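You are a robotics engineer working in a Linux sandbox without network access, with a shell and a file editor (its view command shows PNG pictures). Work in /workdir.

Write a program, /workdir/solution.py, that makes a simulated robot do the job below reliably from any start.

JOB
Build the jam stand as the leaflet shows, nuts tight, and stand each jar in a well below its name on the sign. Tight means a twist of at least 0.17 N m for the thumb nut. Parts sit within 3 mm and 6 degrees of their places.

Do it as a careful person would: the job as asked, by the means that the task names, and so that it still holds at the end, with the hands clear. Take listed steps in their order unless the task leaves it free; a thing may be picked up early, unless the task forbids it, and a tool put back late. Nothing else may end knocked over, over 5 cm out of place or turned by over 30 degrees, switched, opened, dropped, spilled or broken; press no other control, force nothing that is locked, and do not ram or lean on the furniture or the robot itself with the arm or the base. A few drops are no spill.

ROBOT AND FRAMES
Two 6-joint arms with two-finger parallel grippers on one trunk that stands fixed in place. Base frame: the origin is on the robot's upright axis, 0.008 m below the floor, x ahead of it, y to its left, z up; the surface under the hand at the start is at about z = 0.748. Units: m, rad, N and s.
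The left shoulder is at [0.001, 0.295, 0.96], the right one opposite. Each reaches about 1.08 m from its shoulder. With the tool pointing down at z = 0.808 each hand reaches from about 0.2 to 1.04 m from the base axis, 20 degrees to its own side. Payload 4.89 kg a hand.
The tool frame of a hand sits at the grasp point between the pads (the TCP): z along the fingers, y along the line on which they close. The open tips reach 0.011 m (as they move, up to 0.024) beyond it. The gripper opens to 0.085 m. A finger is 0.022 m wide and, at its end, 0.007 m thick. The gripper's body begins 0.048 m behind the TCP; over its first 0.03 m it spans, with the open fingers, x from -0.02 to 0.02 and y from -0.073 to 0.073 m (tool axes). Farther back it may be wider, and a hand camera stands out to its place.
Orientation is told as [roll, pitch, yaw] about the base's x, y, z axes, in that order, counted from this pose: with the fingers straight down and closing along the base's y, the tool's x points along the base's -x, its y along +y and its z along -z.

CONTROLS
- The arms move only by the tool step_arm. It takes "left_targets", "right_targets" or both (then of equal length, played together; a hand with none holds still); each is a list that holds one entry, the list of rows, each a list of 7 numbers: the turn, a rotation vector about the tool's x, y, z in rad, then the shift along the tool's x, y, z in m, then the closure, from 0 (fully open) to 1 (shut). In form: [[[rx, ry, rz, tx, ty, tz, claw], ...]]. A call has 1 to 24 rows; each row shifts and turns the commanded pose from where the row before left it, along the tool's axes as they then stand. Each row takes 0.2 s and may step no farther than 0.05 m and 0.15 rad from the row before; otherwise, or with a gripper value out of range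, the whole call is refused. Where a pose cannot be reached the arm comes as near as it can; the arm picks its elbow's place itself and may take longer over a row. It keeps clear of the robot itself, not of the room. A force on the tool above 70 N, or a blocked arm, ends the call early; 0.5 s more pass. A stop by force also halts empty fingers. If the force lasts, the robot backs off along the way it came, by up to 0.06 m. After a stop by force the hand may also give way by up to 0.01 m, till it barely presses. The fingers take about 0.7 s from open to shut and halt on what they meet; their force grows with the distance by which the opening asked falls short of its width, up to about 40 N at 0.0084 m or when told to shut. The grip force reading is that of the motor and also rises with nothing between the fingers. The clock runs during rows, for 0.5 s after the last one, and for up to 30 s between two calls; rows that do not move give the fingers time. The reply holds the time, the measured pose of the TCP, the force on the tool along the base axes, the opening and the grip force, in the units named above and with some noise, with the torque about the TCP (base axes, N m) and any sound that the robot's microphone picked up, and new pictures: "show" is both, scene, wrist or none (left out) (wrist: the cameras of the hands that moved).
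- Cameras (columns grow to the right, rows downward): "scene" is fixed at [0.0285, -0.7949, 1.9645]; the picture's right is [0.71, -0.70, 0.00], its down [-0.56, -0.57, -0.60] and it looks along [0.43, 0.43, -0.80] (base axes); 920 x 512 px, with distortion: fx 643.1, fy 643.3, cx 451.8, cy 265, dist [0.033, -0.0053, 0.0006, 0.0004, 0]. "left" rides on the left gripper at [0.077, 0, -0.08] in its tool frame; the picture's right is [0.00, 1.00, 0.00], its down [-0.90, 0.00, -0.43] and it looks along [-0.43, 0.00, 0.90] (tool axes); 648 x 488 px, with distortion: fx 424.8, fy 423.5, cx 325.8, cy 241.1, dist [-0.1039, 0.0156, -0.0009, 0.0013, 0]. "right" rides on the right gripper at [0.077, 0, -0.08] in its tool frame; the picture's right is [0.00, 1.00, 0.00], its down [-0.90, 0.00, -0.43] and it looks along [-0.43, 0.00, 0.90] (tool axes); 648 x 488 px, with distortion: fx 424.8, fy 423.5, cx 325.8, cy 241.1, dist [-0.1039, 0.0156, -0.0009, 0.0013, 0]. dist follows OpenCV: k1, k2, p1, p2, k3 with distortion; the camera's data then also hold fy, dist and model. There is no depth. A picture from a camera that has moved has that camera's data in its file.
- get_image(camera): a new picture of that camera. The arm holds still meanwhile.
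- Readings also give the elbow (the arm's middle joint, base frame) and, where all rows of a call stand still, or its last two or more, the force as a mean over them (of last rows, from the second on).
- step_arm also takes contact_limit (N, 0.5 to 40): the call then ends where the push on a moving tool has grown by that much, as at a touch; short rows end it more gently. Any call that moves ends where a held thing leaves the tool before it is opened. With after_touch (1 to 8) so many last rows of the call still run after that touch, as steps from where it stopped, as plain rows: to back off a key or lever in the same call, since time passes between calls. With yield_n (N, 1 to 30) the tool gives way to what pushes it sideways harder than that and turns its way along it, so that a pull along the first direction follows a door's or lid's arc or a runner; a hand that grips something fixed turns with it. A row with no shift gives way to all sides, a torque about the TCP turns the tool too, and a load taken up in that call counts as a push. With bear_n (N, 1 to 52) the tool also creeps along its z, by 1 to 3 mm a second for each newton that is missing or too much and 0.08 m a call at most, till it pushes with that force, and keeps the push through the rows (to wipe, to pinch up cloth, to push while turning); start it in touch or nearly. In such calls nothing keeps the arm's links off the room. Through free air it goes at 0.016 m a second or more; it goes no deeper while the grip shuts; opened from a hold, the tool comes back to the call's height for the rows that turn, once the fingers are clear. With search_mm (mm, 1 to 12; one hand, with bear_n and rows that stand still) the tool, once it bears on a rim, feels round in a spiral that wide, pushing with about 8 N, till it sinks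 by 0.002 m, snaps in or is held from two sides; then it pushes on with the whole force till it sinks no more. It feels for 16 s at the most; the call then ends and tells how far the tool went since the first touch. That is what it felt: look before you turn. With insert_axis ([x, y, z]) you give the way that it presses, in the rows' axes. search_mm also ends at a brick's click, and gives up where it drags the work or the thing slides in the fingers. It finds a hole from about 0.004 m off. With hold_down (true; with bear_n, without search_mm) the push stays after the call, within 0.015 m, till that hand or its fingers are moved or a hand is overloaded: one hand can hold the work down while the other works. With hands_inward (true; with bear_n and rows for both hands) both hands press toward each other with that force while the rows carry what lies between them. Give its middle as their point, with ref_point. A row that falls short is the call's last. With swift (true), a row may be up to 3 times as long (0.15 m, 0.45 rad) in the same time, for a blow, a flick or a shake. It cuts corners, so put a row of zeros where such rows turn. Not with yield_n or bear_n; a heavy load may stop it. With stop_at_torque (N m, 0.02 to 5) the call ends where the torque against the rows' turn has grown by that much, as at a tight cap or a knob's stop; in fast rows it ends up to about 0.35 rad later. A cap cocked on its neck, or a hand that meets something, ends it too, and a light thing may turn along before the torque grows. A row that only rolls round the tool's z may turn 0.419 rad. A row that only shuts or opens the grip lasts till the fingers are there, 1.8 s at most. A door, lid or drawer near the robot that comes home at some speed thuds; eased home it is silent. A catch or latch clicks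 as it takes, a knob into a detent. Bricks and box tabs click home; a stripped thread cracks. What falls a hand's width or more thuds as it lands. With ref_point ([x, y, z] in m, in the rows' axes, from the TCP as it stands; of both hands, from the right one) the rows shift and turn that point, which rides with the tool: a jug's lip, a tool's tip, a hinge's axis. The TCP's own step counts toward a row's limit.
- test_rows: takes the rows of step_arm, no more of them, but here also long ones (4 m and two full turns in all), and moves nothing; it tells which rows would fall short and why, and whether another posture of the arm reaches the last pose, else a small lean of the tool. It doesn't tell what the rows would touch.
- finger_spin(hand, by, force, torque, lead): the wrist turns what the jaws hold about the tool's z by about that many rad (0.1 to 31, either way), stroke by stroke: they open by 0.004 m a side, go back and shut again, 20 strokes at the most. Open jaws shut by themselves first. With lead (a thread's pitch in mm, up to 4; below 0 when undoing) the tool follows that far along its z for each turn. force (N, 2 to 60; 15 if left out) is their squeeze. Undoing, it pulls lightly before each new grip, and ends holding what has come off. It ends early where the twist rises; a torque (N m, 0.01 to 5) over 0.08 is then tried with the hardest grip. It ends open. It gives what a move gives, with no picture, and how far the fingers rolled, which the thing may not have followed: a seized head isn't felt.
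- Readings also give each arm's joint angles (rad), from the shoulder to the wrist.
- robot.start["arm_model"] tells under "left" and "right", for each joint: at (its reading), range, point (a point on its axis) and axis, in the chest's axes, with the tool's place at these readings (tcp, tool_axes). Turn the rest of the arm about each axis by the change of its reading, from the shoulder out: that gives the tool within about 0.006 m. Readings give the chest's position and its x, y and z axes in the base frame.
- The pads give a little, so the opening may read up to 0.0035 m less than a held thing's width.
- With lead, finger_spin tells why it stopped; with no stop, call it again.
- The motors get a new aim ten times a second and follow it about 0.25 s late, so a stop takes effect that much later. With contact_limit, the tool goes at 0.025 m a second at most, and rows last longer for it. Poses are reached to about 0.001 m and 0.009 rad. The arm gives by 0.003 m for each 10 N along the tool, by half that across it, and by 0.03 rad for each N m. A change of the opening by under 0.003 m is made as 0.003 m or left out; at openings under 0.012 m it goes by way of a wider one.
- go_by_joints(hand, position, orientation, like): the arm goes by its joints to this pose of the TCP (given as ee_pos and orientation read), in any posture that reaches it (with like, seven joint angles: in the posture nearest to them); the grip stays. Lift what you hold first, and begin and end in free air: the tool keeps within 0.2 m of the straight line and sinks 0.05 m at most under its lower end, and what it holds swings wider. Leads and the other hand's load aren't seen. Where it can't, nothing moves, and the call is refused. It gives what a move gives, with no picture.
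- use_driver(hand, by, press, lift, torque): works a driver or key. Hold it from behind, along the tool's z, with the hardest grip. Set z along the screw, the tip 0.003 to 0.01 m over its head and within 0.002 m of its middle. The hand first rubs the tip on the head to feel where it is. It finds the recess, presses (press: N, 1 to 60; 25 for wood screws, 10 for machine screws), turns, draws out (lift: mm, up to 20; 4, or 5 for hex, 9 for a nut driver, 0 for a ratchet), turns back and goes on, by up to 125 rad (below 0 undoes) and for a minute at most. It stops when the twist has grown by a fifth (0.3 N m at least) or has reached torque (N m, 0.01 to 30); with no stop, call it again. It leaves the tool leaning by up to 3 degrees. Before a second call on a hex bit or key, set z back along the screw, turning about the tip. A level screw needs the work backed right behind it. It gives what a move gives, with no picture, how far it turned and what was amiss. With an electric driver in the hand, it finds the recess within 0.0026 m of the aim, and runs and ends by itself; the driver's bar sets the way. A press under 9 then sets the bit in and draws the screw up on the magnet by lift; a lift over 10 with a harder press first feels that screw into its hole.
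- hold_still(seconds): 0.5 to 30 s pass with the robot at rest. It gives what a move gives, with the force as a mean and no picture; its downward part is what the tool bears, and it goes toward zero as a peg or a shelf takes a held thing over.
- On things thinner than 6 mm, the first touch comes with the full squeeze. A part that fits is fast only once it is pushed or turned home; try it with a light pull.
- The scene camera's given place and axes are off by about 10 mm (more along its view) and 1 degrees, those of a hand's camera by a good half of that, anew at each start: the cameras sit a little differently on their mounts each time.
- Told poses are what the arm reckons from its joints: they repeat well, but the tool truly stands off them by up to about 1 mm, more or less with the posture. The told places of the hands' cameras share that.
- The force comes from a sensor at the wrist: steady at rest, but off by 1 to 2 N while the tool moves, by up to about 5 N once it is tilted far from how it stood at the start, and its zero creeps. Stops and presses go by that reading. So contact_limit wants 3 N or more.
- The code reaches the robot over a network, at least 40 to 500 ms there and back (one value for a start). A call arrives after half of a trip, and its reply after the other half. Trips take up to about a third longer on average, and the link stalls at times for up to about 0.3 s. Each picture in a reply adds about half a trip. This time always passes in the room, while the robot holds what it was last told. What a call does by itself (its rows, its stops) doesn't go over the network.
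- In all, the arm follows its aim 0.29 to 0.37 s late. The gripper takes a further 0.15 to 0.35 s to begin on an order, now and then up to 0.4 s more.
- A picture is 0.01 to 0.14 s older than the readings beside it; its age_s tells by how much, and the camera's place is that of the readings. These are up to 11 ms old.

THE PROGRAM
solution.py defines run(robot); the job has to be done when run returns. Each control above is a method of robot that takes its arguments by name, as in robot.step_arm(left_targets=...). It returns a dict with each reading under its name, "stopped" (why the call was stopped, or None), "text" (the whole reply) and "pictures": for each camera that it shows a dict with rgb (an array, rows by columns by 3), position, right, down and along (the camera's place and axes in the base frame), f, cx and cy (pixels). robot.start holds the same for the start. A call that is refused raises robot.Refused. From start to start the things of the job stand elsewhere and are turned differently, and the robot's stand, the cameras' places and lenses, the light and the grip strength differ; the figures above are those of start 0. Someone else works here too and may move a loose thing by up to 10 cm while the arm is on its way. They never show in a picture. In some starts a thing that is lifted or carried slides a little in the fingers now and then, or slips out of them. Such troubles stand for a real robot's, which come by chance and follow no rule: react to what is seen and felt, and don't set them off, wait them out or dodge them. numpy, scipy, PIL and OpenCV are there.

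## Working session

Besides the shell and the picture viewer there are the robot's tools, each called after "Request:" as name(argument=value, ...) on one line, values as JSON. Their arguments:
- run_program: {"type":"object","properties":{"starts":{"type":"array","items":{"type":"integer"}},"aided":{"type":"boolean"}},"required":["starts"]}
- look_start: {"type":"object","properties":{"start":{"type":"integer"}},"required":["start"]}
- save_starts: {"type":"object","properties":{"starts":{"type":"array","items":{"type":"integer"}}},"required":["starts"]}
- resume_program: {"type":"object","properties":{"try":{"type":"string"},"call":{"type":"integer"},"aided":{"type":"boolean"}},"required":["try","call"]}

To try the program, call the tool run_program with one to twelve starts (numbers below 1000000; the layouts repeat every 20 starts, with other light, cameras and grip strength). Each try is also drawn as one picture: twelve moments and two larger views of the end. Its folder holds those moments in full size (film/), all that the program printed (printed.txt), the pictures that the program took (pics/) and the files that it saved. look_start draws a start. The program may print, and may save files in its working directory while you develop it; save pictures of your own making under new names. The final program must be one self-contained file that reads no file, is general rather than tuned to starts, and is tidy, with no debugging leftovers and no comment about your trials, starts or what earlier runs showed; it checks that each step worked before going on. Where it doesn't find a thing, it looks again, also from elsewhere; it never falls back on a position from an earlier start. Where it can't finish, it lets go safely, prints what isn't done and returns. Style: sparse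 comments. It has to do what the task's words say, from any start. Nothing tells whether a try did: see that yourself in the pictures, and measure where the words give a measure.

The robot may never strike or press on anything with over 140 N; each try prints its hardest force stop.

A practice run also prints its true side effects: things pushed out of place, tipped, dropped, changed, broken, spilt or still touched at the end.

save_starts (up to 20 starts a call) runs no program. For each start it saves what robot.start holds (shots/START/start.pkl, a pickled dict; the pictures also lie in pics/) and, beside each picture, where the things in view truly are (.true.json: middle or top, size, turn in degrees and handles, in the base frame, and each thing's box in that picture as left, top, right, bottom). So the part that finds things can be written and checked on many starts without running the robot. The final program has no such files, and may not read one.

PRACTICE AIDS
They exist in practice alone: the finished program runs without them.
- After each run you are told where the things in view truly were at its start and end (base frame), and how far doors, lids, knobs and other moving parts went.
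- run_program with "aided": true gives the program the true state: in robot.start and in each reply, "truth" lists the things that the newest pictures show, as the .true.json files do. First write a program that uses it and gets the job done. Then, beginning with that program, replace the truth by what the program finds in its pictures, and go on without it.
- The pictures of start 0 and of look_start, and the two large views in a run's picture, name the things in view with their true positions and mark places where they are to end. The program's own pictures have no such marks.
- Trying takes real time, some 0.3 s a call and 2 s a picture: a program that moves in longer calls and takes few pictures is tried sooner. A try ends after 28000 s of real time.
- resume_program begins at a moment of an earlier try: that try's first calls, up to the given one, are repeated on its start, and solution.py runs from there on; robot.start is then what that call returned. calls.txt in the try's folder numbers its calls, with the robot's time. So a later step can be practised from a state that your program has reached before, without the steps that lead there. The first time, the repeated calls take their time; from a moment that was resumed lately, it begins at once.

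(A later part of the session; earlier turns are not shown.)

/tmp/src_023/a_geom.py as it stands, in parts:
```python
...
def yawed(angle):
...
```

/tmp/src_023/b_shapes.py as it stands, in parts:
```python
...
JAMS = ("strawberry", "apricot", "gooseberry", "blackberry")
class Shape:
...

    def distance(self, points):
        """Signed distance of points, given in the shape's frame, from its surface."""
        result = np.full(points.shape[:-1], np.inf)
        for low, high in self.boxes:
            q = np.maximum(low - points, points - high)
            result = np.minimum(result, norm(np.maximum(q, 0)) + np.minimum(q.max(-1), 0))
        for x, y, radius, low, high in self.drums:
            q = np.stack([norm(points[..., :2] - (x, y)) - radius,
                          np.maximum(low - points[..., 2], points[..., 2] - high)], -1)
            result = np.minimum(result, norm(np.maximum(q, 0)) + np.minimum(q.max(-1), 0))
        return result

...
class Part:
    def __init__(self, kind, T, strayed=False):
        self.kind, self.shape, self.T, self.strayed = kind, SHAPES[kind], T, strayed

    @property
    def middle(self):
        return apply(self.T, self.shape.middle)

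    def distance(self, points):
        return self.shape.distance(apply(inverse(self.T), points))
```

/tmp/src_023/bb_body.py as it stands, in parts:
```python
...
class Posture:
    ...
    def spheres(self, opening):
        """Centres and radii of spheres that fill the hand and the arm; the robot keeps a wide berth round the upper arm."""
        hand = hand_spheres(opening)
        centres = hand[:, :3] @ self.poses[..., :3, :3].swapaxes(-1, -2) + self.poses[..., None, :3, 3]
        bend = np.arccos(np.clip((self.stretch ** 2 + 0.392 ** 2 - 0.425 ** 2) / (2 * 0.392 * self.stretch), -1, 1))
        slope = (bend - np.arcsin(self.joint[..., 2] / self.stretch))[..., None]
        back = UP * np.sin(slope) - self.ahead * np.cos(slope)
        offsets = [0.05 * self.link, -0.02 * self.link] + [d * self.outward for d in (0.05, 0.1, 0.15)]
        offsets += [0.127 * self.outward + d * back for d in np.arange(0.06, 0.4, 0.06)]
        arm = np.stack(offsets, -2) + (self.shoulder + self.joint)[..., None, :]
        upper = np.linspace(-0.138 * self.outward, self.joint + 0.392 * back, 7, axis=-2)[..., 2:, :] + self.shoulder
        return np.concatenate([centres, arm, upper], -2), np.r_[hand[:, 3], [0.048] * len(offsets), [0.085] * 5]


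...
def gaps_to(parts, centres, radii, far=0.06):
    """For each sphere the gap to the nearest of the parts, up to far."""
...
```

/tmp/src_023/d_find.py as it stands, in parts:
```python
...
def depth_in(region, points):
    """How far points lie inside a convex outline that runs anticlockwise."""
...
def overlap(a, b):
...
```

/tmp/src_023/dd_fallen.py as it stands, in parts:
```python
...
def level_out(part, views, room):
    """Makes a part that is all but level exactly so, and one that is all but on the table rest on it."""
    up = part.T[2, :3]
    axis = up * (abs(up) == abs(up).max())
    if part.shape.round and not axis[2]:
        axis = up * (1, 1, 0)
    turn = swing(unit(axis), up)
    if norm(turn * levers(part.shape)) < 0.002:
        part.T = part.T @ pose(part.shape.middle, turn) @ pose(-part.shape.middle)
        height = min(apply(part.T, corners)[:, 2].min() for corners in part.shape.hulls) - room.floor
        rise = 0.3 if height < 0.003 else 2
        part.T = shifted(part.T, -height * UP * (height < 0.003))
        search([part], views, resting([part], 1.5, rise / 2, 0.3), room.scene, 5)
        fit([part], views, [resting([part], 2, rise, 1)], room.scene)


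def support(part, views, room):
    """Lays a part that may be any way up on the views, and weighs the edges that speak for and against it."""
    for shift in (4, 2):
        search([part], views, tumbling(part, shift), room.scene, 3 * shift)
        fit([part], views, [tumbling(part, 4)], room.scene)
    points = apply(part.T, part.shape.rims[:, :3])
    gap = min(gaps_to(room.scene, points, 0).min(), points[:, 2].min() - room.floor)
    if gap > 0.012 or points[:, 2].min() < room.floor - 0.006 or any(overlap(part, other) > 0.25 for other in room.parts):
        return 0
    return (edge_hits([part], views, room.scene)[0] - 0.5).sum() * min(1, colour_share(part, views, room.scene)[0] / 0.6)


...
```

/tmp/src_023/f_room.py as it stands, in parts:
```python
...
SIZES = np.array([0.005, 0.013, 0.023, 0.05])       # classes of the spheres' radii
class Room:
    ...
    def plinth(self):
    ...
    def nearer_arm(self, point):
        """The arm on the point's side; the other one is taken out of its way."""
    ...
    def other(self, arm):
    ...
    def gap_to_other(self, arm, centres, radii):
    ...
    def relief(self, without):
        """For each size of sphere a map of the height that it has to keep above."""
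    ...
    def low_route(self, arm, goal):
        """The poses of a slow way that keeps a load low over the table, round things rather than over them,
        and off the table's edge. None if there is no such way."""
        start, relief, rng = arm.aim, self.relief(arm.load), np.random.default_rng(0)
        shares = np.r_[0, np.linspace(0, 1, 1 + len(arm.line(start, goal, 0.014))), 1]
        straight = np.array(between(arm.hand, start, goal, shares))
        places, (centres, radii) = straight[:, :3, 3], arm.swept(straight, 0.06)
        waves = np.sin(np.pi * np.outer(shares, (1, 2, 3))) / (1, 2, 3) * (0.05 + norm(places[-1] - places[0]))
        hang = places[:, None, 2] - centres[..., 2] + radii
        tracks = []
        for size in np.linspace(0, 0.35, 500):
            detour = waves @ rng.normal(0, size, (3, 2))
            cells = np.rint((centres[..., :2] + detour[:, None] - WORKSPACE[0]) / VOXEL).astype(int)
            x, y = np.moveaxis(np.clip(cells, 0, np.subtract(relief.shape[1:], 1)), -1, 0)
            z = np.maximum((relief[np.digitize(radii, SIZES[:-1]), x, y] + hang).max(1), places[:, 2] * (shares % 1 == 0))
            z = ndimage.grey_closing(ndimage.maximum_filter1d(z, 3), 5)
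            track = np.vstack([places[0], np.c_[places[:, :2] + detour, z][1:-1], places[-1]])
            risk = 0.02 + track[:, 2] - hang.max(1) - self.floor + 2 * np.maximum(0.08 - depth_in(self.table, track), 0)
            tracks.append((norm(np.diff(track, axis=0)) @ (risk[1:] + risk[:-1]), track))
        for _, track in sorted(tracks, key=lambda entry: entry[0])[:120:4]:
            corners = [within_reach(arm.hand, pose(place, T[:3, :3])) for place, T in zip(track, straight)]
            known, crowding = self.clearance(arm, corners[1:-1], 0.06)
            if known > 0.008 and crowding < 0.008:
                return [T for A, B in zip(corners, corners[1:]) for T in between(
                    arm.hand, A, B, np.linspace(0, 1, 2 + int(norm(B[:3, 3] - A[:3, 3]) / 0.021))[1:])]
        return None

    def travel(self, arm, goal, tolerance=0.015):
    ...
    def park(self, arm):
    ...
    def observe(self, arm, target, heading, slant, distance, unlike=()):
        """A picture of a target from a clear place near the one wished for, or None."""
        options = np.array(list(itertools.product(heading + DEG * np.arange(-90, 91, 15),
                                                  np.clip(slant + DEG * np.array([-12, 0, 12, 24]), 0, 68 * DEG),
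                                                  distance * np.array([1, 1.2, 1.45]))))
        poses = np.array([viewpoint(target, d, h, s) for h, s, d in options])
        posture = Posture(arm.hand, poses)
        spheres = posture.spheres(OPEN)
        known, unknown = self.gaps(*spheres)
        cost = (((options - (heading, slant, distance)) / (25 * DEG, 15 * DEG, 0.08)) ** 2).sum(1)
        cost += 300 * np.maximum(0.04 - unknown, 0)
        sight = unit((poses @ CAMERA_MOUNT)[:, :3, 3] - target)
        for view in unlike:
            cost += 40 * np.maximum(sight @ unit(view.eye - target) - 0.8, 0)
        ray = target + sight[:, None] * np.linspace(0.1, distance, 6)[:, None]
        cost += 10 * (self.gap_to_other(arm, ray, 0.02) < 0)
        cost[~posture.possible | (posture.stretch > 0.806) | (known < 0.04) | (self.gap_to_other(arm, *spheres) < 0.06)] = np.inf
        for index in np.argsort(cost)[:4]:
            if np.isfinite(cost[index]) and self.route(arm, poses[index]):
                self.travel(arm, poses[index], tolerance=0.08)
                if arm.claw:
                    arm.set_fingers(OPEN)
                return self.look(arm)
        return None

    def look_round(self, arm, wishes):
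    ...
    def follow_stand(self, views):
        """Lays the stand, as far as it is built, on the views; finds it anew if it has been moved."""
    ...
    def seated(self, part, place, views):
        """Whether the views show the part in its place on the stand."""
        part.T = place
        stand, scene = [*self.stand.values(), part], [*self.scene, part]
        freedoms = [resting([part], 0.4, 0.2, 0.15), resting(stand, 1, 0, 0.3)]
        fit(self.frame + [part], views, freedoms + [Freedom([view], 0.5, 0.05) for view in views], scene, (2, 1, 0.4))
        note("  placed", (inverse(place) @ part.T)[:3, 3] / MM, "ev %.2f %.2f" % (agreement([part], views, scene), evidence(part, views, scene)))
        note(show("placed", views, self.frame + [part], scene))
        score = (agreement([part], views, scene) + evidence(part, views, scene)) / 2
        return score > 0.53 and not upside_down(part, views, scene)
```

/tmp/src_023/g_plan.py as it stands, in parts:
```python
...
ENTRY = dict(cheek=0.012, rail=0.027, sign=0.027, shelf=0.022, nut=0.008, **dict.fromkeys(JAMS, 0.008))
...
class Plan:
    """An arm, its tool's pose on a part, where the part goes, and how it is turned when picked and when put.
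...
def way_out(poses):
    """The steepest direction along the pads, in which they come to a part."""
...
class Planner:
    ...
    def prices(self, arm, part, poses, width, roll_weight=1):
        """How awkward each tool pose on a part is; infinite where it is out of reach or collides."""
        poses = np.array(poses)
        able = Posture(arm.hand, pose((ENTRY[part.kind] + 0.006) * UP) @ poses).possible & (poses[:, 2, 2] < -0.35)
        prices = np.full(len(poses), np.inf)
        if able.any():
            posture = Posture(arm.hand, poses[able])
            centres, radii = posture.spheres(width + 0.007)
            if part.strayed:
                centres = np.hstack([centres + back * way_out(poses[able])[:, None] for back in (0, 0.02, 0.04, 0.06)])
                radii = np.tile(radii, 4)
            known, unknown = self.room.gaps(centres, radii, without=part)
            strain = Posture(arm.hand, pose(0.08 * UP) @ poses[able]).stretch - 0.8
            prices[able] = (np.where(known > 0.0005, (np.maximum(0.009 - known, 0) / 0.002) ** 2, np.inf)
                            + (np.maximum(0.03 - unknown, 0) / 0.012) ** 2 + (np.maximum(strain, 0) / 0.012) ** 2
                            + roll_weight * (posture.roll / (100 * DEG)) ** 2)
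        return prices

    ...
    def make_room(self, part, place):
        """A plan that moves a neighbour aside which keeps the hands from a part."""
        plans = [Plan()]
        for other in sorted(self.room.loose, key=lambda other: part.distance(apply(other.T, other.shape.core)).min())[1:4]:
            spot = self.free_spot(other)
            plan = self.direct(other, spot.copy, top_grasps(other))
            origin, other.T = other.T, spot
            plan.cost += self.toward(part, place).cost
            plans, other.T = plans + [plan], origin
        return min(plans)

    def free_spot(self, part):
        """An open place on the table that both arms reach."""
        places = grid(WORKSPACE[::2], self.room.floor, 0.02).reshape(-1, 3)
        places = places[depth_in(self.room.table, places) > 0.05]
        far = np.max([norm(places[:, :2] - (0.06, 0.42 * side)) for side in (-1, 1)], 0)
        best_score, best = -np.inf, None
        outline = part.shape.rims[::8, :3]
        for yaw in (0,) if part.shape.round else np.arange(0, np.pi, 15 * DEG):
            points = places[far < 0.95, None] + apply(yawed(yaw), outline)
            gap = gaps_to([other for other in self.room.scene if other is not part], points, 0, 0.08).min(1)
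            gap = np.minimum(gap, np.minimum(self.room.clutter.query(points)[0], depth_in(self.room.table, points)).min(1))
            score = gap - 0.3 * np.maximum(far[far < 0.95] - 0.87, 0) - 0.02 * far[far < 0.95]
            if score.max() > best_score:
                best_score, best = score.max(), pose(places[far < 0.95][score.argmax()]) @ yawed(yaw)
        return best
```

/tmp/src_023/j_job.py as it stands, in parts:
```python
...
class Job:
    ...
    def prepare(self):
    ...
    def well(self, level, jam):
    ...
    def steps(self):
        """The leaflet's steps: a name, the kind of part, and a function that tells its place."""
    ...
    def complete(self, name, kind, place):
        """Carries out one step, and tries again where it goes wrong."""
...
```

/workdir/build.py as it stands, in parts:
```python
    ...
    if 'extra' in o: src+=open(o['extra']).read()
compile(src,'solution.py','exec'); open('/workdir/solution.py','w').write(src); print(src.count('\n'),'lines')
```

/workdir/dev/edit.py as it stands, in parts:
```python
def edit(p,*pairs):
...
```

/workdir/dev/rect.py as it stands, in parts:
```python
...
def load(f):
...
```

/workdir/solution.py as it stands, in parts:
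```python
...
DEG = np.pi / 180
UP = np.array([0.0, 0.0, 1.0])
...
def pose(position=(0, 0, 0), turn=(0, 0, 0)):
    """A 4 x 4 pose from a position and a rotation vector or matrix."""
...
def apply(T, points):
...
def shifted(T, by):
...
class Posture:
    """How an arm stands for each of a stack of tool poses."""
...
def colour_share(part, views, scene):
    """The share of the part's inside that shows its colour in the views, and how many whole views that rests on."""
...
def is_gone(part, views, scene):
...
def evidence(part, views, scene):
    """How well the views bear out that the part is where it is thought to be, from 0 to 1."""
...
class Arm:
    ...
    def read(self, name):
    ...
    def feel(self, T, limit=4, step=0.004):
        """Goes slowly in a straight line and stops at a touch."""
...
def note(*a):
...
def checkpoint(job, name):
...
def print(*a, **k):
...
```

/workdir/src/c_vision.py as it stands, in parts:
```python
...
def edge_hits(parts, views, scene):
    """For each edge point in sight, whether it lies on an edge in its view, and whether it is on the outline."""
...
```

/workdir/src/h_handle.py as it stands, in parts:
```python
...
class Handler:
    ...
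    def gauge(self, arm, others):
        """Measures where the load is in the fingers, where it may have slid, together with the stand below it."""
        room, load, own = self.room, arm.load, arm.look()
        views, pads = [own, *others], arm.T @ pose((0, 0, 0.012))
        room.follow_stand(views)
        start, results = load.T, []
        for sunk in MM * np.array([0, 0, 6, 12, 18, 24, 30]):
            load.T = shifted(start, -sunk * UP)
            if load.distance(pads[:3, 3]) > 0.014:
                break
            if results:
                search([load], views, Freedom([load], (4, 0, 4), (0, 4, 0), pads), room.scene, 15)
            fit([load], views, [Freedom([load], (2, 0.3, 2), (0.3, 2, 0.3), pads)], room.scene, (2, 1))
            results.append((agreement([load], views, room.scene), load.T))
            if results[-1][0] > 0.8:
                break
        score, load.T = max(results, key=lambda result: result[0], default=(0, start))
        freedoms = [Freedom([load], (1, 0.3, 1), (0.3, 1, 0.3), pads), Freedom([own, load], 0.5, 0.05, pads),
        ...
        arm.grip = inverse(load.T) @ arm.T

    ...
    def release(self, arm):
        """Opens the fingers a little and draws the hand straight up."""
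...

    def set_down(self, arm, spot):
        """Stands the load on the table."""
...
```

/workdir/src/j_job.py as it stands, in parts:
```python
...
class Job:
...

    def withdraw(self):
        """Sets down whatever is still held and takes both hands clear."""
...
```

View /tmp/m.png

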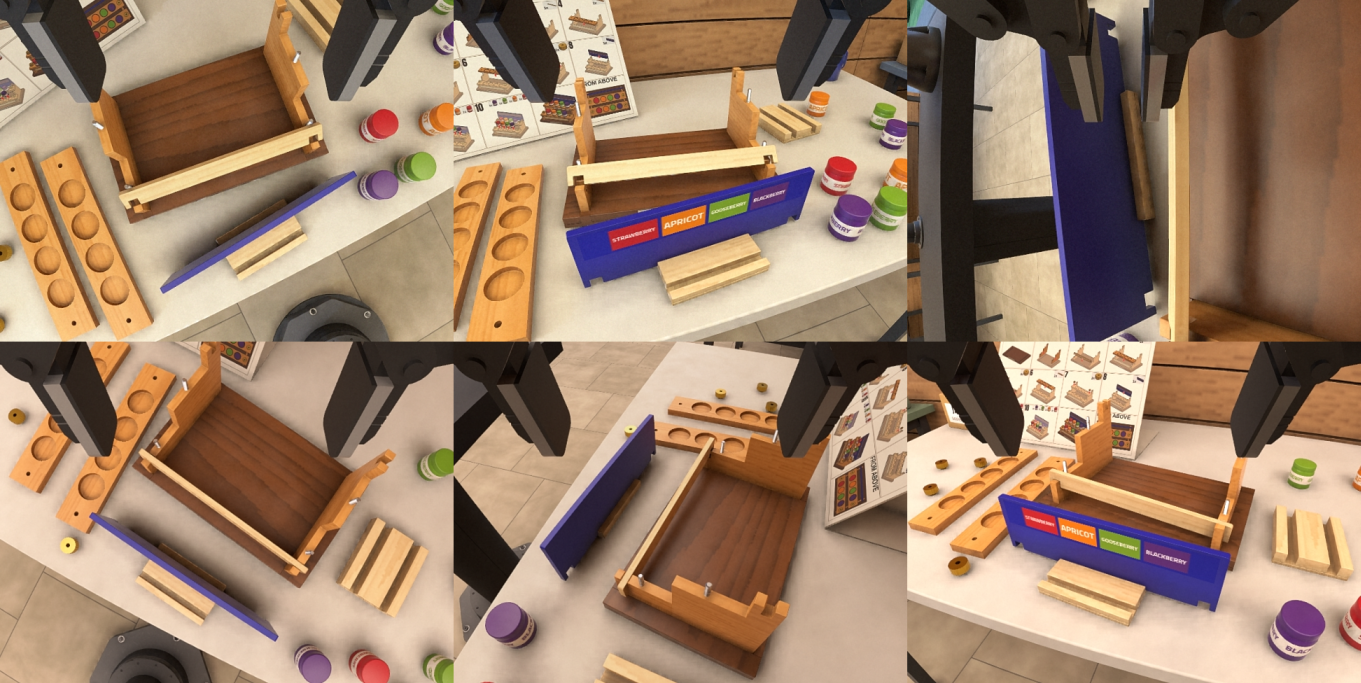

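```bash
cd /workdir && python - <<'E'
from dev.edit import edit
edit('src/g_plan.py',('''        poses = np.array(poses)
        able = Posture(arm.hand, pose((ENTRY[part.kind] + 0.006) * UP) @ poses).possible & (poses[:, 2, 2] < -0.35)
''','''        poses, before = np.array([poses, poses])
        before[:, :3, 3] += way_out(poses) * (0.07, 0.07, 0) + (ENTRY[part.kind] + 0.006) * UP
        able = Posture(arm.hand, before).possible & (poses[:, 2, 2] < -0.35)
'''))
edit('src/f_room.py',('return score > 0.53 and not','return score > (0.6 if part.shape.round else 0.8) and not'))
edit('src/h_handle.py',(('    def set_down(self, arm, spot):',None),'''    def let_go(self, arm):
        """Lowers the load, if there is one, till it rests on something, and leaves it there."""
        if arm.load:
            arm.feel(shifted(arm.aim, (self.room.floor - 0.007 - arm.load.bottom) * UP), 4, 0.002)
            self.release(arm)

    def set_down(self, arm, spot):
        """Stands the load on the table."""
        part = arm.load
        self.room.park(self.room.other(arm))
        self.room.travel(arm, shifted(spot @ arm.grip, 0.035 * UP))
        self.let_go(arm)
        part.T = spot
'''))
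edit('src/b_shapes.py',('''    def distance(self, points):
        return self.shape.distance(apply''','''    @property
    def bottom(self):
        return apply(self.T, np.vstack(self.shape.hulls))[:, 2].min()

    def distance(self, points):
        return self.shape.distance(apply'''))
edit('src/dd_fallen.py',('height = min(apply(part.T, corners)[:, 2].min() for corners in part.shape.hulls) - room.floor','height = part.bottom - room.floor'))
edit('src/j_job.py',(('    def withdraw(self):',None),'''    def look_back(self):
        """Looks the finished stand over, and strikes off any jar that is no longer in its well."""
        room, middle = self.room, self.room.plinth.middle + 0.1 * UP
        arm = room.nearer_arm(middle)
        views = room.look_round(arm, [(middle, 0, 15 * DEG, 0.38), (middle, -arm.side * 80 * DEG, 25 * DEG, 0.38)])
        room.follow_stand(views)
        for name, part in list(room.stand.items()):
            note("  check", name, round(evidence(part, views, room.scene), 2), np.array(colour_share(part, views, room.scene)))
            if part.kind in JAMS and is_gone(part, views, room.scene):
                print(f"{name}: it is no longer in its well")
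                del room.stand[name]

    def put_aside(self, arm):
        if arm.load:
            self.handler.set_down(arm, self.planner.free_spot(arm.load))

    def withdraw(self):
        """Sets down whatever is still held and takes both hands clear."""
        for move, arm in itertools.product((self.put_aside, self.handler.let_go, self.room.park), self.room.arms):
            try:
                move(arm)
            except (Trouble, self.robot.Refused) as trouble:
                print(trouble)

    def undone(self):
        return [step for step in self.steps() if step[0] not in self.room.stand]


def run(robot):
    job = Job(robot)
    try:
        job.prepare()
        for _ in range(3):
            for step in job.undone():
                note(checkpoint(job, step[0]))
                job.complete(*step)
            job.look_back()
            if not job.undone():
                break
    except (Stuck, Trouble, robot.Refused) as trouble:
        print(f"Stopped: {trouble}")
    job.withdraw()
    names = [name for name, _, _ in job.undone()]
    print("Not done: " + ", ".join(names) if names else "The stand is built and stocked.")
'''))
E
python build.py final; python -m pyflakes solution.py 2>&1 | head; python -m pycodestyle --max-line-length=120 solution.py 2>&1 | head -3; awk 'length>120{print FILENAME":"FNR": "length}' solution.py
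python - <<'E'
import ast,re,collections
s=open('/workdir/solution.py').read(); t=ast.parse(s)
words=collections.Counter(re.findall(r'\w+',re.sub(r'""".*?"""|#[^\n]*','',s,flags=re.S)))
print('once:',[n.name for n in ast.walk(t) if isinstance(n,(ast.FunctionDef,ast.ClassDef)) and words[n.name]==1],[n.id for n in ast.walk(t) if isinstance(n,ast.Name) and isinstance(n.ctx,ast.Store) and words[n.id]==1])
loads={n.attr for n in ast.walk(t) if isinstance(n,ast.Attribute) and isinstance(n.ctx,ast.Load)}
print('attrs:',{n.attr for n in ast.walk(t) if isinstance(n,ast.Attribute) and isinstance(n.ctx,ast.Store)}-loads)
print('methods:',[f.name for c in t.body if isinstance(c,ast.ClassDef) for f in c.body if isinstance(f,ast.FunctionDef) and f.name not in loads and f.name[0]!='_'])
for f in ast.walk(t):
    if isinstance(f,ast.FunctionDef):
        st={n.id for n in ast.walk(f) if isinstance(n,ast.Name) and isinstance(n.ctx,ast.Store)}|{a.arg for a in f.args.args}
        ld={n.id for n in ast.walk(f) if isinstance(n,ast.Name) and isinstance(n.ctx,ast.Load)}
        if st-ld-{'_','self'}: print(f.name,st-ld-{'_','self'})
E
```

```text
2142 lines
python3.13: No module named pyflakes
python3.13: No module named pycodestyle
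solution.py:340: 124
solution.py:1054: 122
solution.py:1056: 121
solution.py:1313: 122
solution.py:1359: 129
solution.py:1684: 123
solution.py:1702: 123
once: ['run', '__lt__'] []
attrs: set()
methods: []
gauge {'score'}
```

```bash
cd /workdir && python - <<'E'
from dev.edit import edit
edit('src/bb_body.py',('"""Centres and radii of spheres that fill the hand and the arm; the robot keeps a wide berth round the upper arm."""','"""Centres and radii of spheres that fill hand and arm; the robot keeps a wide berth round the upper arm."""'))
edit('src/dd_fallen.py',('''    gap = min(gaps_to(room.scene, points, 0).min(), points[:, 2].min() - room.floor)
    if gap > 0.012 or points[:, 2].min() < room.floor - 0.006 or any(overlap(part, other) > 0.25 for other in room.parts):
        return 0
    return (edge_hits([part], views, room.scene)[0] - 0.5).sum() * min(1, colour_share(part, views, room.scene)[0] / 0.6)
''','''    height = points[:, 2].min() - room.floor
    gap = min(gaps_to(room.scene, points, 0).min(), height)
    if gap > 0.012 or height < -0.006 or any(overlap(part, other) > 0.25 for other in room.parts):
        return 0
    hits, _ = edge_hits([part], views, room.scene)
    return (hits - 0.5).sum() * min(1, colour_share(part, views, room.scene)[0] / 0.6)
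'''))
edit('src/f_room.py',('''            z = np.maximum((relief[np.digitize(radii, SIZES[:-1]), x, y] + hang).max(1), places[:, 2] * (shares % 1 == 0))
''','''            z = (relief[np.digitize(radii, SIZES[:-1]), x, y] + hang).max(1)
            z = np.maximum(z, places[:, 2] * (shares % 1 == 0))
'''),('''        cost[~posture.possible | (posture.stretch > 0.806) | (known < 0.04) | (self.gap_to_other(arm, *spheres) < 0.06)] = np.inf
''','''        cost[~posture.possible | (posture.stretch > 0.806)] = np.inf
        cost[(known < 0.04) | (self.gap_to_other(arm, *spheres) < 0.06)] = np.inf
'''))
edit('src/g_plan.py',('''        plans = [Plan()]
        for other in sorted(self.room.loose, key=lambda other: part.distance(apply(other.T, other.shape.core)).min())[1:4]:
''','''        plans = [Plan()]
        nearest = sorted(self.room.loose, key=lambda other: part.distance(apply(other.T, other.shape.core)).min())
        for other in nearest[1:4]:
'''),(('''        best_score, best = -np.inf, None
        outline = part''',None),'''        places, far = places[far < 0.95], far[far < 0.95]
        best_score, best = -np.inf, None
        for yaw in (0,) if part.shape.round else np.arange(0, np.pi, 15 * DEG):
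            points = places[:, None] + apply(yawed(yaw), part.shape.rims[::8, :3])
            gap = np.min([gaps_to([other for other in self.room.scene if other is not part], points, 0, 0.08),
                          self.room.clutter.query(points)[0], depth_in(self.room.table, points)], (0, 2))
            score = gap - 0.3 * np.maximum(far - 0.87, 0) - 0.02 * far
            if score.max() > best_score:
                best_score, best = score.max(), pose(places[score.argmax()]) @ yawed(yaw)
        return best
'''))
edit('src/h_handle.py',('score, load.T = max(results, key=lambda result: result[0], default=(0, start))','_, load.T = max(results, key=lambda result: result[0], default=(0, start))'))
E
(timeout 560 python dev/t14.py runs/023_* > /tmp/a.txt 2>&1 & timeout 560 python dev/t14.py runs/021_start52 runs/021_start58 runs/022_start62 runs/024_* > /tmp/b.txt 2>&1; wait; cat /tmp/a.txt /tmp/b.txt); python build.py; rm -rf /tmp/src_025; cp -r src /tmp/src_025
```

```text
023_start100 ch1 ch0 ra16 sh0 nu9 nu9 sh1 nu9 nu>35 nu9 si1 bl1 go3 st1 ap5 st1 go1 bl3 ap3
023_start83 ch1 ch0 ra17 sh0 nu9 nu9 sh0 nu9 nu>35 nu9 si1 go1 ap3 bl3 st3 ap1 go2 st2 bl2
023_start84 ch3 ch2 ra17 sh1 nu9 nu12 sh1 nu9 nu9 si1 go1 bl3 st2 ap8 bl2 go>28 go3 st12 ap17
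023_start85 ch1 ch0 ra18 sh1 nu9 nu11 sh1 nu>36 nu11 nu>35 nu9 si2 bl1 go3 ap4 st4 ap1 go2 bl2 st2
023_start86 ch2 ch0 ra1 sh0 nu9 nu9 sh1 nu10 nu10 si1 bl1 st1 ap3 go5 go1 bl2 st1 ap2
023_start87 ch1 ch0 ra18 sh1 nu9 nu9 sh1 nu9 nu9 si1 ap1 go3 bl3 st3 go1 ap2 bl2 st2
023_start93 ch1 ch0 ra17 sh0 nu9 nu9 sh0 nu9 nu9 si1 ap1 go3 st3 bl3 ap1 go2 st2 bl2
023_start96 ch1 ch0 ra17 sh1 nu9 nu9 sh1 nu9 nu>35 nu9 si1 bl1 ap1 go5 st4 go1 ap2 bl2 st2
021_start52 ch3 ch0 ra17 sh1 nu9 nu9 sh1 nu9 nu>39 nu>39 nu13 si3 go2 bl3 st1 ap5 go1 bl2 st1 ap2
021_start58 ch2 ch0 ra17 sh8 nu9 nu9 sh1 nu9 nu14 si4 bl1 st2 ap3 go5 ap1 bl4 st2 go2
022_start62 ch2 ch0 ra17 sh1 nu9 nu>35 nu9 sh9 nu9 nu>35 nu9 si10 bl1 ap1 go5 st5 go8 ap3 st2 bl2
024_start1 ch1 ch0 ra17 sh1 nu9 nu>35 nu9 sh1 nu>37 nu12 nu>35 nu9 si1 bl1 go4 ap4 st4 bl1 go2 ap2 st2
024_start10 ch6 ch1 ra17 sh16 nu9 nu9 sh1 nu9 nu9 si1 st1 bl1 go3 ap5 ap2 st3 bl1 go2
024_start100 ch1 ch0 ra16 sh0 nu9 nu9 sh1 nu9 nu>35 nu9 si1 bl1 go3 st1 ap5 st1 go1 bl3 ap3
024_start14 ch2 ch0 ra17 sh1 nu9 nu9 sh4 nu14 nu9 si7 bl1 go4 ap5 st3 go1 ap2 st2 bl2
024_start19 ch1 ch0 ra17 sh1 nu9 nu9 sh16 nu9 nu15 si1 bl1 go3 st1 ap5 bl1 st1 go2 ap2
024_start8 ch1 ch0 ra17 sh1 nu9 nu9 sh1 nu9 nu9 si1 bl1 ap2 go5 st3 bl1 ap1 st2 go2
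2254 lines
```

Request:
run_program(starts=[101,110,114,112,117,118,119,108])

```text
start 101: the program ran to its end; ended at 3011 s after 883 calls; force stops 0; side effects: none; picture: runs/025_start101/film.png
truly, at the start (base frame, m): stand plinth middle [0.822, -0.193, 0.759], turned -105.0 degrees; stepped cheek middle [0.792, -0.49, 0.821], turned -84.0 degrees; stepped cheek middle [0.786, -0.437, 0.821], turned -84.0 degrees; cross rail middle [0.597, -0.135, 0.767], turned -108.0 degrees; jam sign middle [0.635, -0.147, 0.796], turned -108.0 degrees; jar shelf middle [0.794, 0.058, 0.756], turned -8.0 degrees; jar shelf middle [0.806, 0.143, 0.756], turned -6.0 degrees; gooseberry jar middle [0.564, -0.405, 0.773], turned -100.0 degrees; apricot jar middle [0.575, -0.615, 0.773], turned 117.0 degrees; strawberry jar middle [0.554, -0.533, 0.773], turned 30.0 degrees; blackberry jar middle [0.638, -0.339, 0.773], turned -10.0 degrees; blackberry jar middle [0.644, -0.452, 0.773], turned -79.0 degrees; strawberry jar middle [0.734, -0.695, 0.773], turned 51.0 degrees; apricot jar middle [0.732, -0.608, 0.773], turned -6.0 degrees; gooseberry jar middle [0.967, -0.585, 0.773], turned 41.0 degrees; thumb nut middle [0.607, 0.082, 0.757], turned -130.0 degrees
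truly, at the end (base frame, m): stand plinth middle [0.822, -0.193, 0.759], turned -105.0 degrees; stepped cheek middle [0.788, -0.318, 0.824], turned -106.0 degrees; stepped cheek middle [0.856, -0.068, 0.824], turned -105.0 degrees; cross rail middle [0.749, -0.173, 0.793], turned -105.0 degrees; jam sign middle [0.895, -0.213, 0.907], turned -105.0 degrees; jar shelf middle [0.77, -0.179, 0.814], turned 75.0 degrees; jar shelf middle [0.842, -0.199, 0.864], turned 75.0 degrees; gooseberry jar middle [0.835, -0.226, 0.887], turned -160.0 degrees; apricot jar middle [0.777, -0.152, 0.837], turned -167.0 degrees; strawberry jar middle [0.863, -0.121, 0.887], turned 166.0 degrees; blackberry jar middle [0.821, -0.277, 0.887], turned 20.0 degrees; blackberry jar middle [0.749, -0.257, 0.837], turned -36.0 degrees; strawberry jar middle [0.791, -0.1, 0.837], turned 126.0 degrees; apricot jar middle [0.849, -0.173, 0.887], turned -35.0 degrees; gooseberry jar middle [0.763, -0.204, 0.837], turned 99.0 degrees; thumb nut middle [0.803, -0.053, 0.829], turned -158.0 degrees
lower shelf: the shelf or something beside it was in the fingers' way
The stand is built and stocked.

start 110: the program ran to its end; ended at 2985 s after 874 calls; force stops 0; side effects: none; picture: runs/025_start110/film.png
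truly, at the start (base frame, m): stand plinth middle [0.819, 0.174, 0.754], turned -90.0 degrees; stepped cheek middle [0.948, -0.116, 0.816], turned -75.0 degrees; stepped cheek middle [0.934, -0.064, 0.816], turned -75.0 degrees; cross rail middle [0.612, 0.154, 0.762], turned -79.0 degrees; jam sign middle [0.652, 0.161, 0.791], turned -79.0 degrees; jar shelf middle [0.716, 0.4, 0.751], turned 6.0 degrees; jar shelf middle [0.738, 0.48, 0.751], turned 6.0 degrees; gooseberry jar middle [0.648, -0.104, 0.768], turned -175.0 degrees; apricot jar middle [0.705, -0.18, 0.768], turned -80.0 degrees; strawberry jar middle [0.678, -0.254, 0.768], turned 167.0 degrees; blackberry jar middle [0.645, -0.035, 0.768], turned -14.0 degrees; blackberry jar middle [0.829, -0.277, 0.768], turned 100.0 degrees; strawberry jar middle [0.729, -0.074, 0.768], turned 121.0 degrees; apricot jar middle [0.985, -0.198, 0.768], turned -102.0 degrees; gooseberry jar middle [0.904, -0.313, 0.768], turned -85.0 degrees; thumb nut middle [0.641, 0.596, 0.752], turned 58.0 degrees
truly, at the end (base frame, m): stand plinth middle [0.819, 0.174, 0.754], turned -91.0 degrees; stepped cheek middle [0.817, 0.044, 0.819], turned -91.0 degrees; stepped cheek middle [0.82, 0.303, 0.819], turned -91.0 degrees; cross rail middle [0.743, 0.175, 0.788], turned -91.0 degrees; jam sign middle [0.894, 0.173, 0.902], turned -91.0 degrees; jar shelf middle [0.764, 0.175, 0.809], turned -91.0 degrees; jar shelf middle [0.84, 0.174, 0.859], turned -91.0 degrees; gooseberry jar middle [0.839, 0.147, 0.882], turned 166.0 degrees; apricot jar middle [0.84, 0.201, 0.882], turned -112.0 degrees; strawberry jar middle [0.765, 0.256, 0.832], turned 152.0 degrees; blackberry jar middle [0.839, 0.092, 0.882], turned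 -30.0 degrees; blackberry jar middle [0.764, 0.093, 0.832], turned 143.0 degrees; strawberry jar middle [0.84, 0.255, 0.882], turned 106.0 degrees; apricot jar middle [0.765, 0.202, 0.832], turned -74.0 degrees; gooseberry jar middle [0.764, 0.148, 0.832], turned -27.0 degrees; thumb nut middle [0.762, 0.045, 0.824], turned -2.0 degrees
The stand is built and stocked.

start 114: the program ran to its end; ended at 2437 s after 783 calls; force stops 0; side effects: none; picture: runs/025_start114/film.png
truly, at the start (base frame, m): stand plinth middle [0.854, -0.034, 0.757], turned -95.0 degrees; stepped cheek middle [0.918, -0.343, 0.82], turned -83.0 degrees; stepped cheek middle [0.912, -0.289, 0.82], turned -83.0 degrees; cross rail middle [0.656, -0.041, 0.765], turned -93.0 degrees; jam sign middle [0.696, -0.043, 0.795], turned -93.0 degrees; jar shelf middle [0.809, 0.231, 0.754], turned 17.0 degrees; jar shelf middle [0.875, 0.48, 0.754], turned 3.0 degrees; gooseberry jar middle [0.702, -0.365, 0.771], turned -178.0 degrees; apricot jar middle [0.853, -0.507, 0.771], turned -77.0 degrees; strawberry jar middle [0.611, -0.422, 0.771], turned 139.0 degrees; blackberry jar middle [0.673, -0.537, 0.771], turned 128.0 degrees; blackberry jar middle [0.731, -0.281, 0.771], turned 44.0 degrees; strawberry jar middle [0.764, -0.531, 0.771], turned -20.0 degrees; apricot jar middle [0.773, -0.407, 0.771], turned 48.0 degrees; gooseberry jar middle [0.946, -0.479, 0.771], turned 118.0 degrees; thumb nut middle [0.601, 0.301, 0.755], turned 117.0 degrees
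truly, at the end (base frame, m): stand plinth middle [0.854, -0.034, 0.757], turned -96.0 degrees; stepped cheek middle [0.841, -0.163, 0.823], turned -96.0 degrees; stepped cheek middle [0.867, 0.095, 0.823], turned -95.0 degrees; cross rail middle [0.779, -0.027, 0.791], turned -96.0 degrees; jam sign middle [0.929, -0.041, 0.906], turned -96.0 degrees; jar shelf middle [0.8, -0.029, 0.812], turned -96.0 degrees; jar shelf middle [0.875, -0.036, 0.862], turned -96.0 degrees; gooseberry jar middle [0.873, -0.063, 0.885], turned 160.0 degrees; apricot jar middle [0.803, -0.002, 0.835], turned -8.0 degrees; strawberry jar middle [0.884, 0.045, 0.885], turned 137.0 degrees; blackberry jar middle [0.792, -0.109, 0.835], turned -147.0 degrees; blackberry jar middle [0.867, -0.116, 0.885], turned 82.0 degrees; strawberry jar middle [0.808, 0.052, 0.835], turned 46.0 degrees; apricot jar middle [0.878, -0.008, 0.885], turned 117.0 degrees; gooseberry jar middle [0.797, -0.055, 0.835], turned 158.0 degrees; thumb nut middle [0.862, -0.165, 0.877], turned 73.0 degrees
The stand is built and stocked.

start 112: the program ran to its end; ended at 2430 s after 795 calls; force stops 0; side effects: none; picture: runs/025_start112/film.png
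truly, at the start (base frame, m): stand plinth middle [0.836, 0.087, 0.745], turned -84.0 degrees; stepped cheek middle [0.816, -0.221, 0.807], turned -74.0 degrees; stepped cheek middle [0.801, -0.169, 0.807], turned -74.0 degrees; cross rail middle [0.617, 0.107, 0.753], turned -95.0 degrees; jam sign middle [0.657, 0.103, 0.782], turned -95.0 degrees; jar shelf middle [0.786, 0.316, 0.742], turned -5.0 degrees; jar shelf middle [0.751, 0.425, 0.742], turned 1.0 degrees; gooseberry jar middle [0.663, -0.128, 0.759], turned 26.0 degrees; apricot jar middle [0.642, -0.371, 0.759], turned 51.0 degrees; strawberry jar middle [0.726, -0.339, 0.759], turned -71.0 degrees; blackberry jar middle [0.653, -0.246, 0.759], turned 178.0 degrees; blackberry jar middle [0.828, -0.307, 0.759], turned 15.0 degrees; strawberry jar middle [0.584, -0.272, 0.759], turned -85.0 degrees; apricot jar middle [0.902, -0.379, 0.759], turned -149.0 degrees; gooseberry jar middle [0.99, -0.128, 0.759], turned -28.0 degrees; thumb nut middle [0.773, 0.585, 0.743], turned -61.0 degrees
truly, at the end (base frame, m): stand plinth middle [0.836, 0.087, 0.745], turned -85.0 degrees; stepped cheek middle [0.848, -0.042, 0.81], turned -85.0 degrees; stepped cheek middle [0.824, 0.216, 0.81], turned -85.0 degrees; cross rail middle [0.76, 0.081, 0.779], turned -85.0 degrees; jam sign middle [0.912, 0.094, 0.893], turned -85.0 degrees; jar shelf middle [0.781, 0.082, 0.8], turned -84.0 degrees; jar shelf middle [0.857, 0.089, 0.85], turned -85.0 degrees; gooseberry jar middle [0.784, 0.055, 0.823], turned 29.0 degrees; apricot jar middle [0.779, 0.109, 0.823], turned 129.0 degrees; strawberry jar middle [0.774, 0.163, 0.823], turned -22.0 degrees; blackberry jar middle [0.79, 0.001, 0.823], turned 169.0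 degrees; blackberry jar middle [0.865, 0.008, 0.873], turned 81.0 degrees; strawberry jar middle [0.849, 0.17, 0.873], turned -81.0 degrees; apricot jar middle [0.855, 0.117, 0.873], turned -86.0 degrees; gooseberry jar middle [0.86, 0.062, 0.873], turned -24.0 degrees; thumb nut middle [0.869, -0.04, 0.865], turned -116.0 degrees
The stand is built and stocked.

start 117: the program ran to its end; ended at 2847 s after 828 calls; force stops 0; side effects: none; picture: runs/025_start117/film.png
truly, at the start (base frame, m): stand plinth middle [0.702, 0.089, 0.751], turned -91.0 degrees; stepped cheek middle [0.765, -0.2, 0.813], turned -73.0 degrees; stepped cheek middle [0.75, -0.148, 0.813], turned -73.0 degrees; cross rail middle [0.502, 0.032, 0.758], turned -88.0 degrees; jam sign middle [0.542, 0.034, 0.788], turned -88.0 degrees; jar shelf middle [0.612, 0.299, 0.747], turned 1.0 degrees; jar shelf middle [0.51, 0.521, 0.747], turned 100.0 degrees; gooseberry jar middle [0.43, 0.015, 0.764], turned 163.0 degrees; apricot jar middle [0.707, -0.283, 0.764], turned -13.0 degrees; strawberry jar middle [0.486, -0.309, 0.764], turned -52.0 degrees; blackberry jar middle [0.432, -0.225, 0.764], turned -173.0 degrees; blackberry jar middle [0.49, -0.39, 0.764], turned 59.0 degrees; strawberry jar middle [0.558, -0.259, 0.764], turned 170.0 degrees; apricot jar middle [0.615, -0.365, 0.764], turned 97.0 degrees; gooseberry jar middle [0.839, -0.381, 0.764], turned 174.0 degrees; thumb nut middle [0.647, 0.466, 0.748], turned 78.0 degrees
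truly, at the end (base frame, m): stand plinth middle [0.703, 0.089, 0.751], turned -91.0 degrees; stepped cheek middle [0.7, -0.041, 0.816], turned -92.0 degrees; stepped cheek middle [0.705, 0.219, 0.816], turned -91.0 degrees; jam sign middle [0.778, 0.087, 0.899], turned -91.0 degrees; jar shelf middle [0.723, 0.088, 0.855], turned 89.0 degrees; jar shelf middle [0.647, 0.091, 0.805], turned -92.0 degrees; gooseberry jar middle [0.723, 0.061, 0.878], turned 159.0 degrees; apricot jar middle [0.724, 0.115, 0.878], turned -29.0 degrees; strawberry jar middle [0.65, 0.172, 0.828], turned -10.0 degrees; blackberry jar middle [0.722, 0.007, 0.878], turned -115.0 degrees; blackberry jar middle [0.645, 0.01, 0.828], turned 135.0 degrees; strawberry jar middle [0.725, 0.169, 0.878], turned 153.0 degrees; apricot jar middle [0.648, 0.118, 0.828], turned 158.0 degrees; gooseberry jar middle [0.647, 0.064, 0.828], turned -128.0 degrees; thumb nut middle [0.645, -0.039, 0.82], turned 25.0 degrees; thumb nut middle [0.726, 0.218, 0.87], turned -140.0 degrees
upper right nut: the nut slipped out of the fingers
The stand is built and stocked.

start 118: the program ran to its end; ended at 2341 s after 780 calls; force stops 0; side effects: none; picture: runs/025_start118/film.png
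truly, at the start (base frame, m): stand plinth middle [0.815, 0.078, 0.745], turned -95.0 degrees; stepped cheek middle [0.845, -0.193, 0.808], turned -85.0 degrees; stepped cheek middle [0.84, -0.139, 0.808], turned -85.0 degrees; cross rail middle [0.605, 0.081, 0.753], turned -90.0 degrees; jam sign middle [0.645, 0.081, 0.783], turned -90.0 degrees; jar shelf middle [0.737, 0.296, 0.742], turned 3.0 degrees; jar shelf middle [0.851, 0.544, 0.742], turned -93.0 degrees; gooseberry jar middle [0.719, -0.402, 0.759], turned -99.0 degrees; apricot jar middle [0.633, -0.264, 0.759], turned -177.0 degrees; strawberry jar middle [0.645, -0.351, 0.759], turned -79.0 degrees; blackberry jar middle [0.631, -0.146, 0.759], turned -12.0 degrees; blackberry jar middle [1.06, -0.225, 0.759], turned -66.0 degrees; strawberry jar middle [0.736, -0.251, 0.759], turned 99.0 degrees; apricot jar middle [0.906, -0.263, 0.759], turned -157.0 degrees; gooseberry jar middle [0.85, -0.362, 0.759], turned 16.0 degrees; thumb nut middle [0.667, 0.512, 0.743], turned 165.0 degrees
truly, at the end (base frame, m): stand plinth middle [0.815, 0.078, 0.745], turned -95.0 degrees; stepped cheek middle [0.805, -0.052, 0.811], turned -95.0 degrees; stepped cheek middle [0.825, 0.207, 0.811], turned -95.0 degrees; cross rail middle [0.739, 0.084, 0.779], turned -94.0 degrees; jam sign middle [0.891, 0.071, 0.894], turned -94.0 degrees; jar shelf middle [0.761, 0.083, 0.8], turned -95.0 degrees; jar shelf middle [0.836, 0.077, 0.85], turned 85.0 degrees; gooseberry jar middle [0.758, 0.056, 0.823], turned -27.0 degrees; apricot jar middle [0.763, 0.11, 0.823], turned -153.0 degrees; strawberry jar middle [0.767, 0.164, 0.823], turned -15.0 degrees; blackberry jar middle [0.83, -0.004, 0.873], turned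 11.0 degrees; blackberry jar middle [0.754, 0.002, 0.823], turned -25.0 degrees; strawberry jar middle [0.843, 0.157, 0.873], turned 83.0 degrees; apricot jar middle [0.839, 0.103, 0.873], turned -92.0 degrees; gooseberry jar middle [0.833, 0.049, 0.873], turned 67.0 degrees; thumb nut middle [0.846, 0.206, 0.865], turned 129.0 degrees
lower strawberry jar: the strawberry was not between the fingers
The stand is built and stocked.

start 119: the program ran to its end; ended at 2358 s after 761 calls; force stops 0; side effects: none; picture: runs/025_start119/film.png
truly, at the start (base frame, m): stand plinth middle [0.704, -0.089, 0.749], turned -106.0 degrees; stepped cheek middle [0.633, -0.359, 0.812], turned -102.0 degrees; stepped cheek middle [0.644, -0.307, 0.812], turned -102.0 degrees; cross rail middle [0.492, -0.04, 0.757], turned -103.0 degrees; jam sign middle [0.531, -0.049, 0.787], turned -103.0 degrees; jar shelf middle [0.682, 0.134, 0.746], turned -7.0 degrees; jar shelf middle [0.714, 0.238, 0.746], turned -7.0 degrees; gooseberry jar middle [0.515, -0.472, 0.763], turned 79.0 degrees; apricot jar middle [0.597, -0.566, 0.763], turned -92.0 degrees; strawberry jar middle [0.447, -0.428, 0.763], turned -99.0 degrees; blackberry jar middle [0.467, -0.266, 0.763], turned -47.0 degrees; blackberry jar middle [0.656, -0.489, 0.763], turned -12.0 degrees; strawberry jar middle [0.486, -0.351, 0.763], turned -56.0 degrees; apricot jar middle [0.84, -0.511, 0.763], turned -116.0 degrees; gooseberry jar middle [0.827, -0.373, 0.763], turned 6.0 degrees; thumb nut middle [0.771, 0.38, 0.747], turned 99.0 degrees
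truly, at the end (base frame, m): stand plinth middle [0.704, -0.089, 0.749], turned -106.0 degrees; stepped cheek middle [0.668, -0.214, 0.815], turned -107.0 degrees; stepped cheek middle [0.741, 0.035, 0.815], turned -106.0 degrees; cross rail middle [0.631, -0.068, 0.783], turned -106.0 degrees; jam sign middle [0.777, -0.111, 0.898], turned -106.0 degrees; jar shelf middle [0.723, -0.096, 0.854], turned 74.0 degrees; jar shelf middle [0.651, -0.074, 0.804], turned -106.0 degrees; gooseberry jar middle [0.644, -0.1, 0.827], turned 63.0 degrees; apricot jar middle [0.659, -0.048, 0.827], turned -17.0 degrees; strawberry jar middle [0.674, 0.005, 0.827], turned -56.0 degrees; blackberry jar middle [0.701, -0.174, 0.877], turned -20.0 degrees; blackberry jar middle [0.629, -0.151, 0.827], turned 34.0 degrees; strawberry jar middle [0.746, -0.018, 0.877], turned -13.0 degrees; apricot jar middle [0.731, -0.07, 0.877], turned -57.0 degrees; gooseberry jar middle [0.716, -0.122, 0.877], turned 123.0 degrees; thumb nut middle [0.688, -0.22, 0.869], turned 32.0 degrees
The stand is built and stocked.

start 108: the program ran to its end; ended at 2361 s after 762 calls; force stops 0; side effects: none; picture: runs/025_start108/film.png
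truly, at the start (base frame, m): stand plinth middle [0.736, 0.155, 0.76], turned -80.0 degrees; stepped cheek middle [0.807, -0.1, 0.822], turned -80.0 degrees; stepped cheek middle [0.798, -0.047, 0.822], turned -80.0 degrees; cross rail middle [0.52, 0.13, 0.768], turned -82.0 degrees; jam sign middle [0.559, 0.135, 0.797], turned -82.0 degrees; jar shelf middle [0.637, 0.38, 0.757], turned 8.0 degrees; jar shelf middle [0.654, 0.467, 0.757], turned 7.0 degrees; gooseberry jar middle [0.646, -0.189, 0.774], turned 2.0 degrees; apricot jar middle [0.978, -0.088, 0.774], turned -32.0 degrees; strawberry jar middle [0.586, -0.236, 0.774], turned -158.0 degrees; blackberry jar middle [0.662, -0.066, 0.774], turned 15.0 degrees; blackberry jar middle [0.582, -0.08, 0.774], turned -53.0 degrees; strawberry jar middle [0.953, -0.243, 0.774], turned -56.0 degrees; apricot jar middle [0.804, -0.225, 0.774], turned -82.0 degrees; gooseberry jar middle [0.773, -0.317, 0.774], turned 35.0 degrees; thumb nut middle [0.527, 0.665, 0.758], turned -176.0 degrees
truly, at the end (base frame, m): stand plinth middle [0.736, 0.155, 0.76], turned -80.0 degrees; stepped cheek middle [0.759, 0.027, 0.825], turned -80.0 degrees; stepped cheek middle [0.713, 0.283, 0.825], turned -80.0 degrees; cross rail middle [0.662, 0.142, 0.794], turned -80.0 degrees; jam sign middle [0.811, 0.168, 0.908], turned -80.0 degrees; jar shelf middle [0.682, 0.146, 0.815], turned -80.0 degrees; jar shelf middle [0.756, 0.159, 0.865], turned -80.0 degrees; gooseberry jar middle [0.761, 0.134, 0.888], turned 57.0 degrees; apricot jar middle [0.751, 0.186, 0.888], turned -7.0 degrees; strawberry jar middle [0.741, 0.239, 0.888], turned -160.0 degrees; blackberry jar middle [0.771, 0.08, 0.888], turned 54.0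 degrees; blackberry jar middle [0.696, 0.067, 0.838], turned -57.0 degrees; strawberry jar middle [0.668, 0.226, 0.838], turned 12.0 degrees; apricot jar middle [0.677, 0.173, 0.838], turned -42.0 degrees; gooseberry jar middle [0.687, 0.119, 0.838], turned 106.0 degrees; thumb nut middle [0.779, 0.031, 0.88], turned 106.0 degrees
The stand is built and stocked.
```

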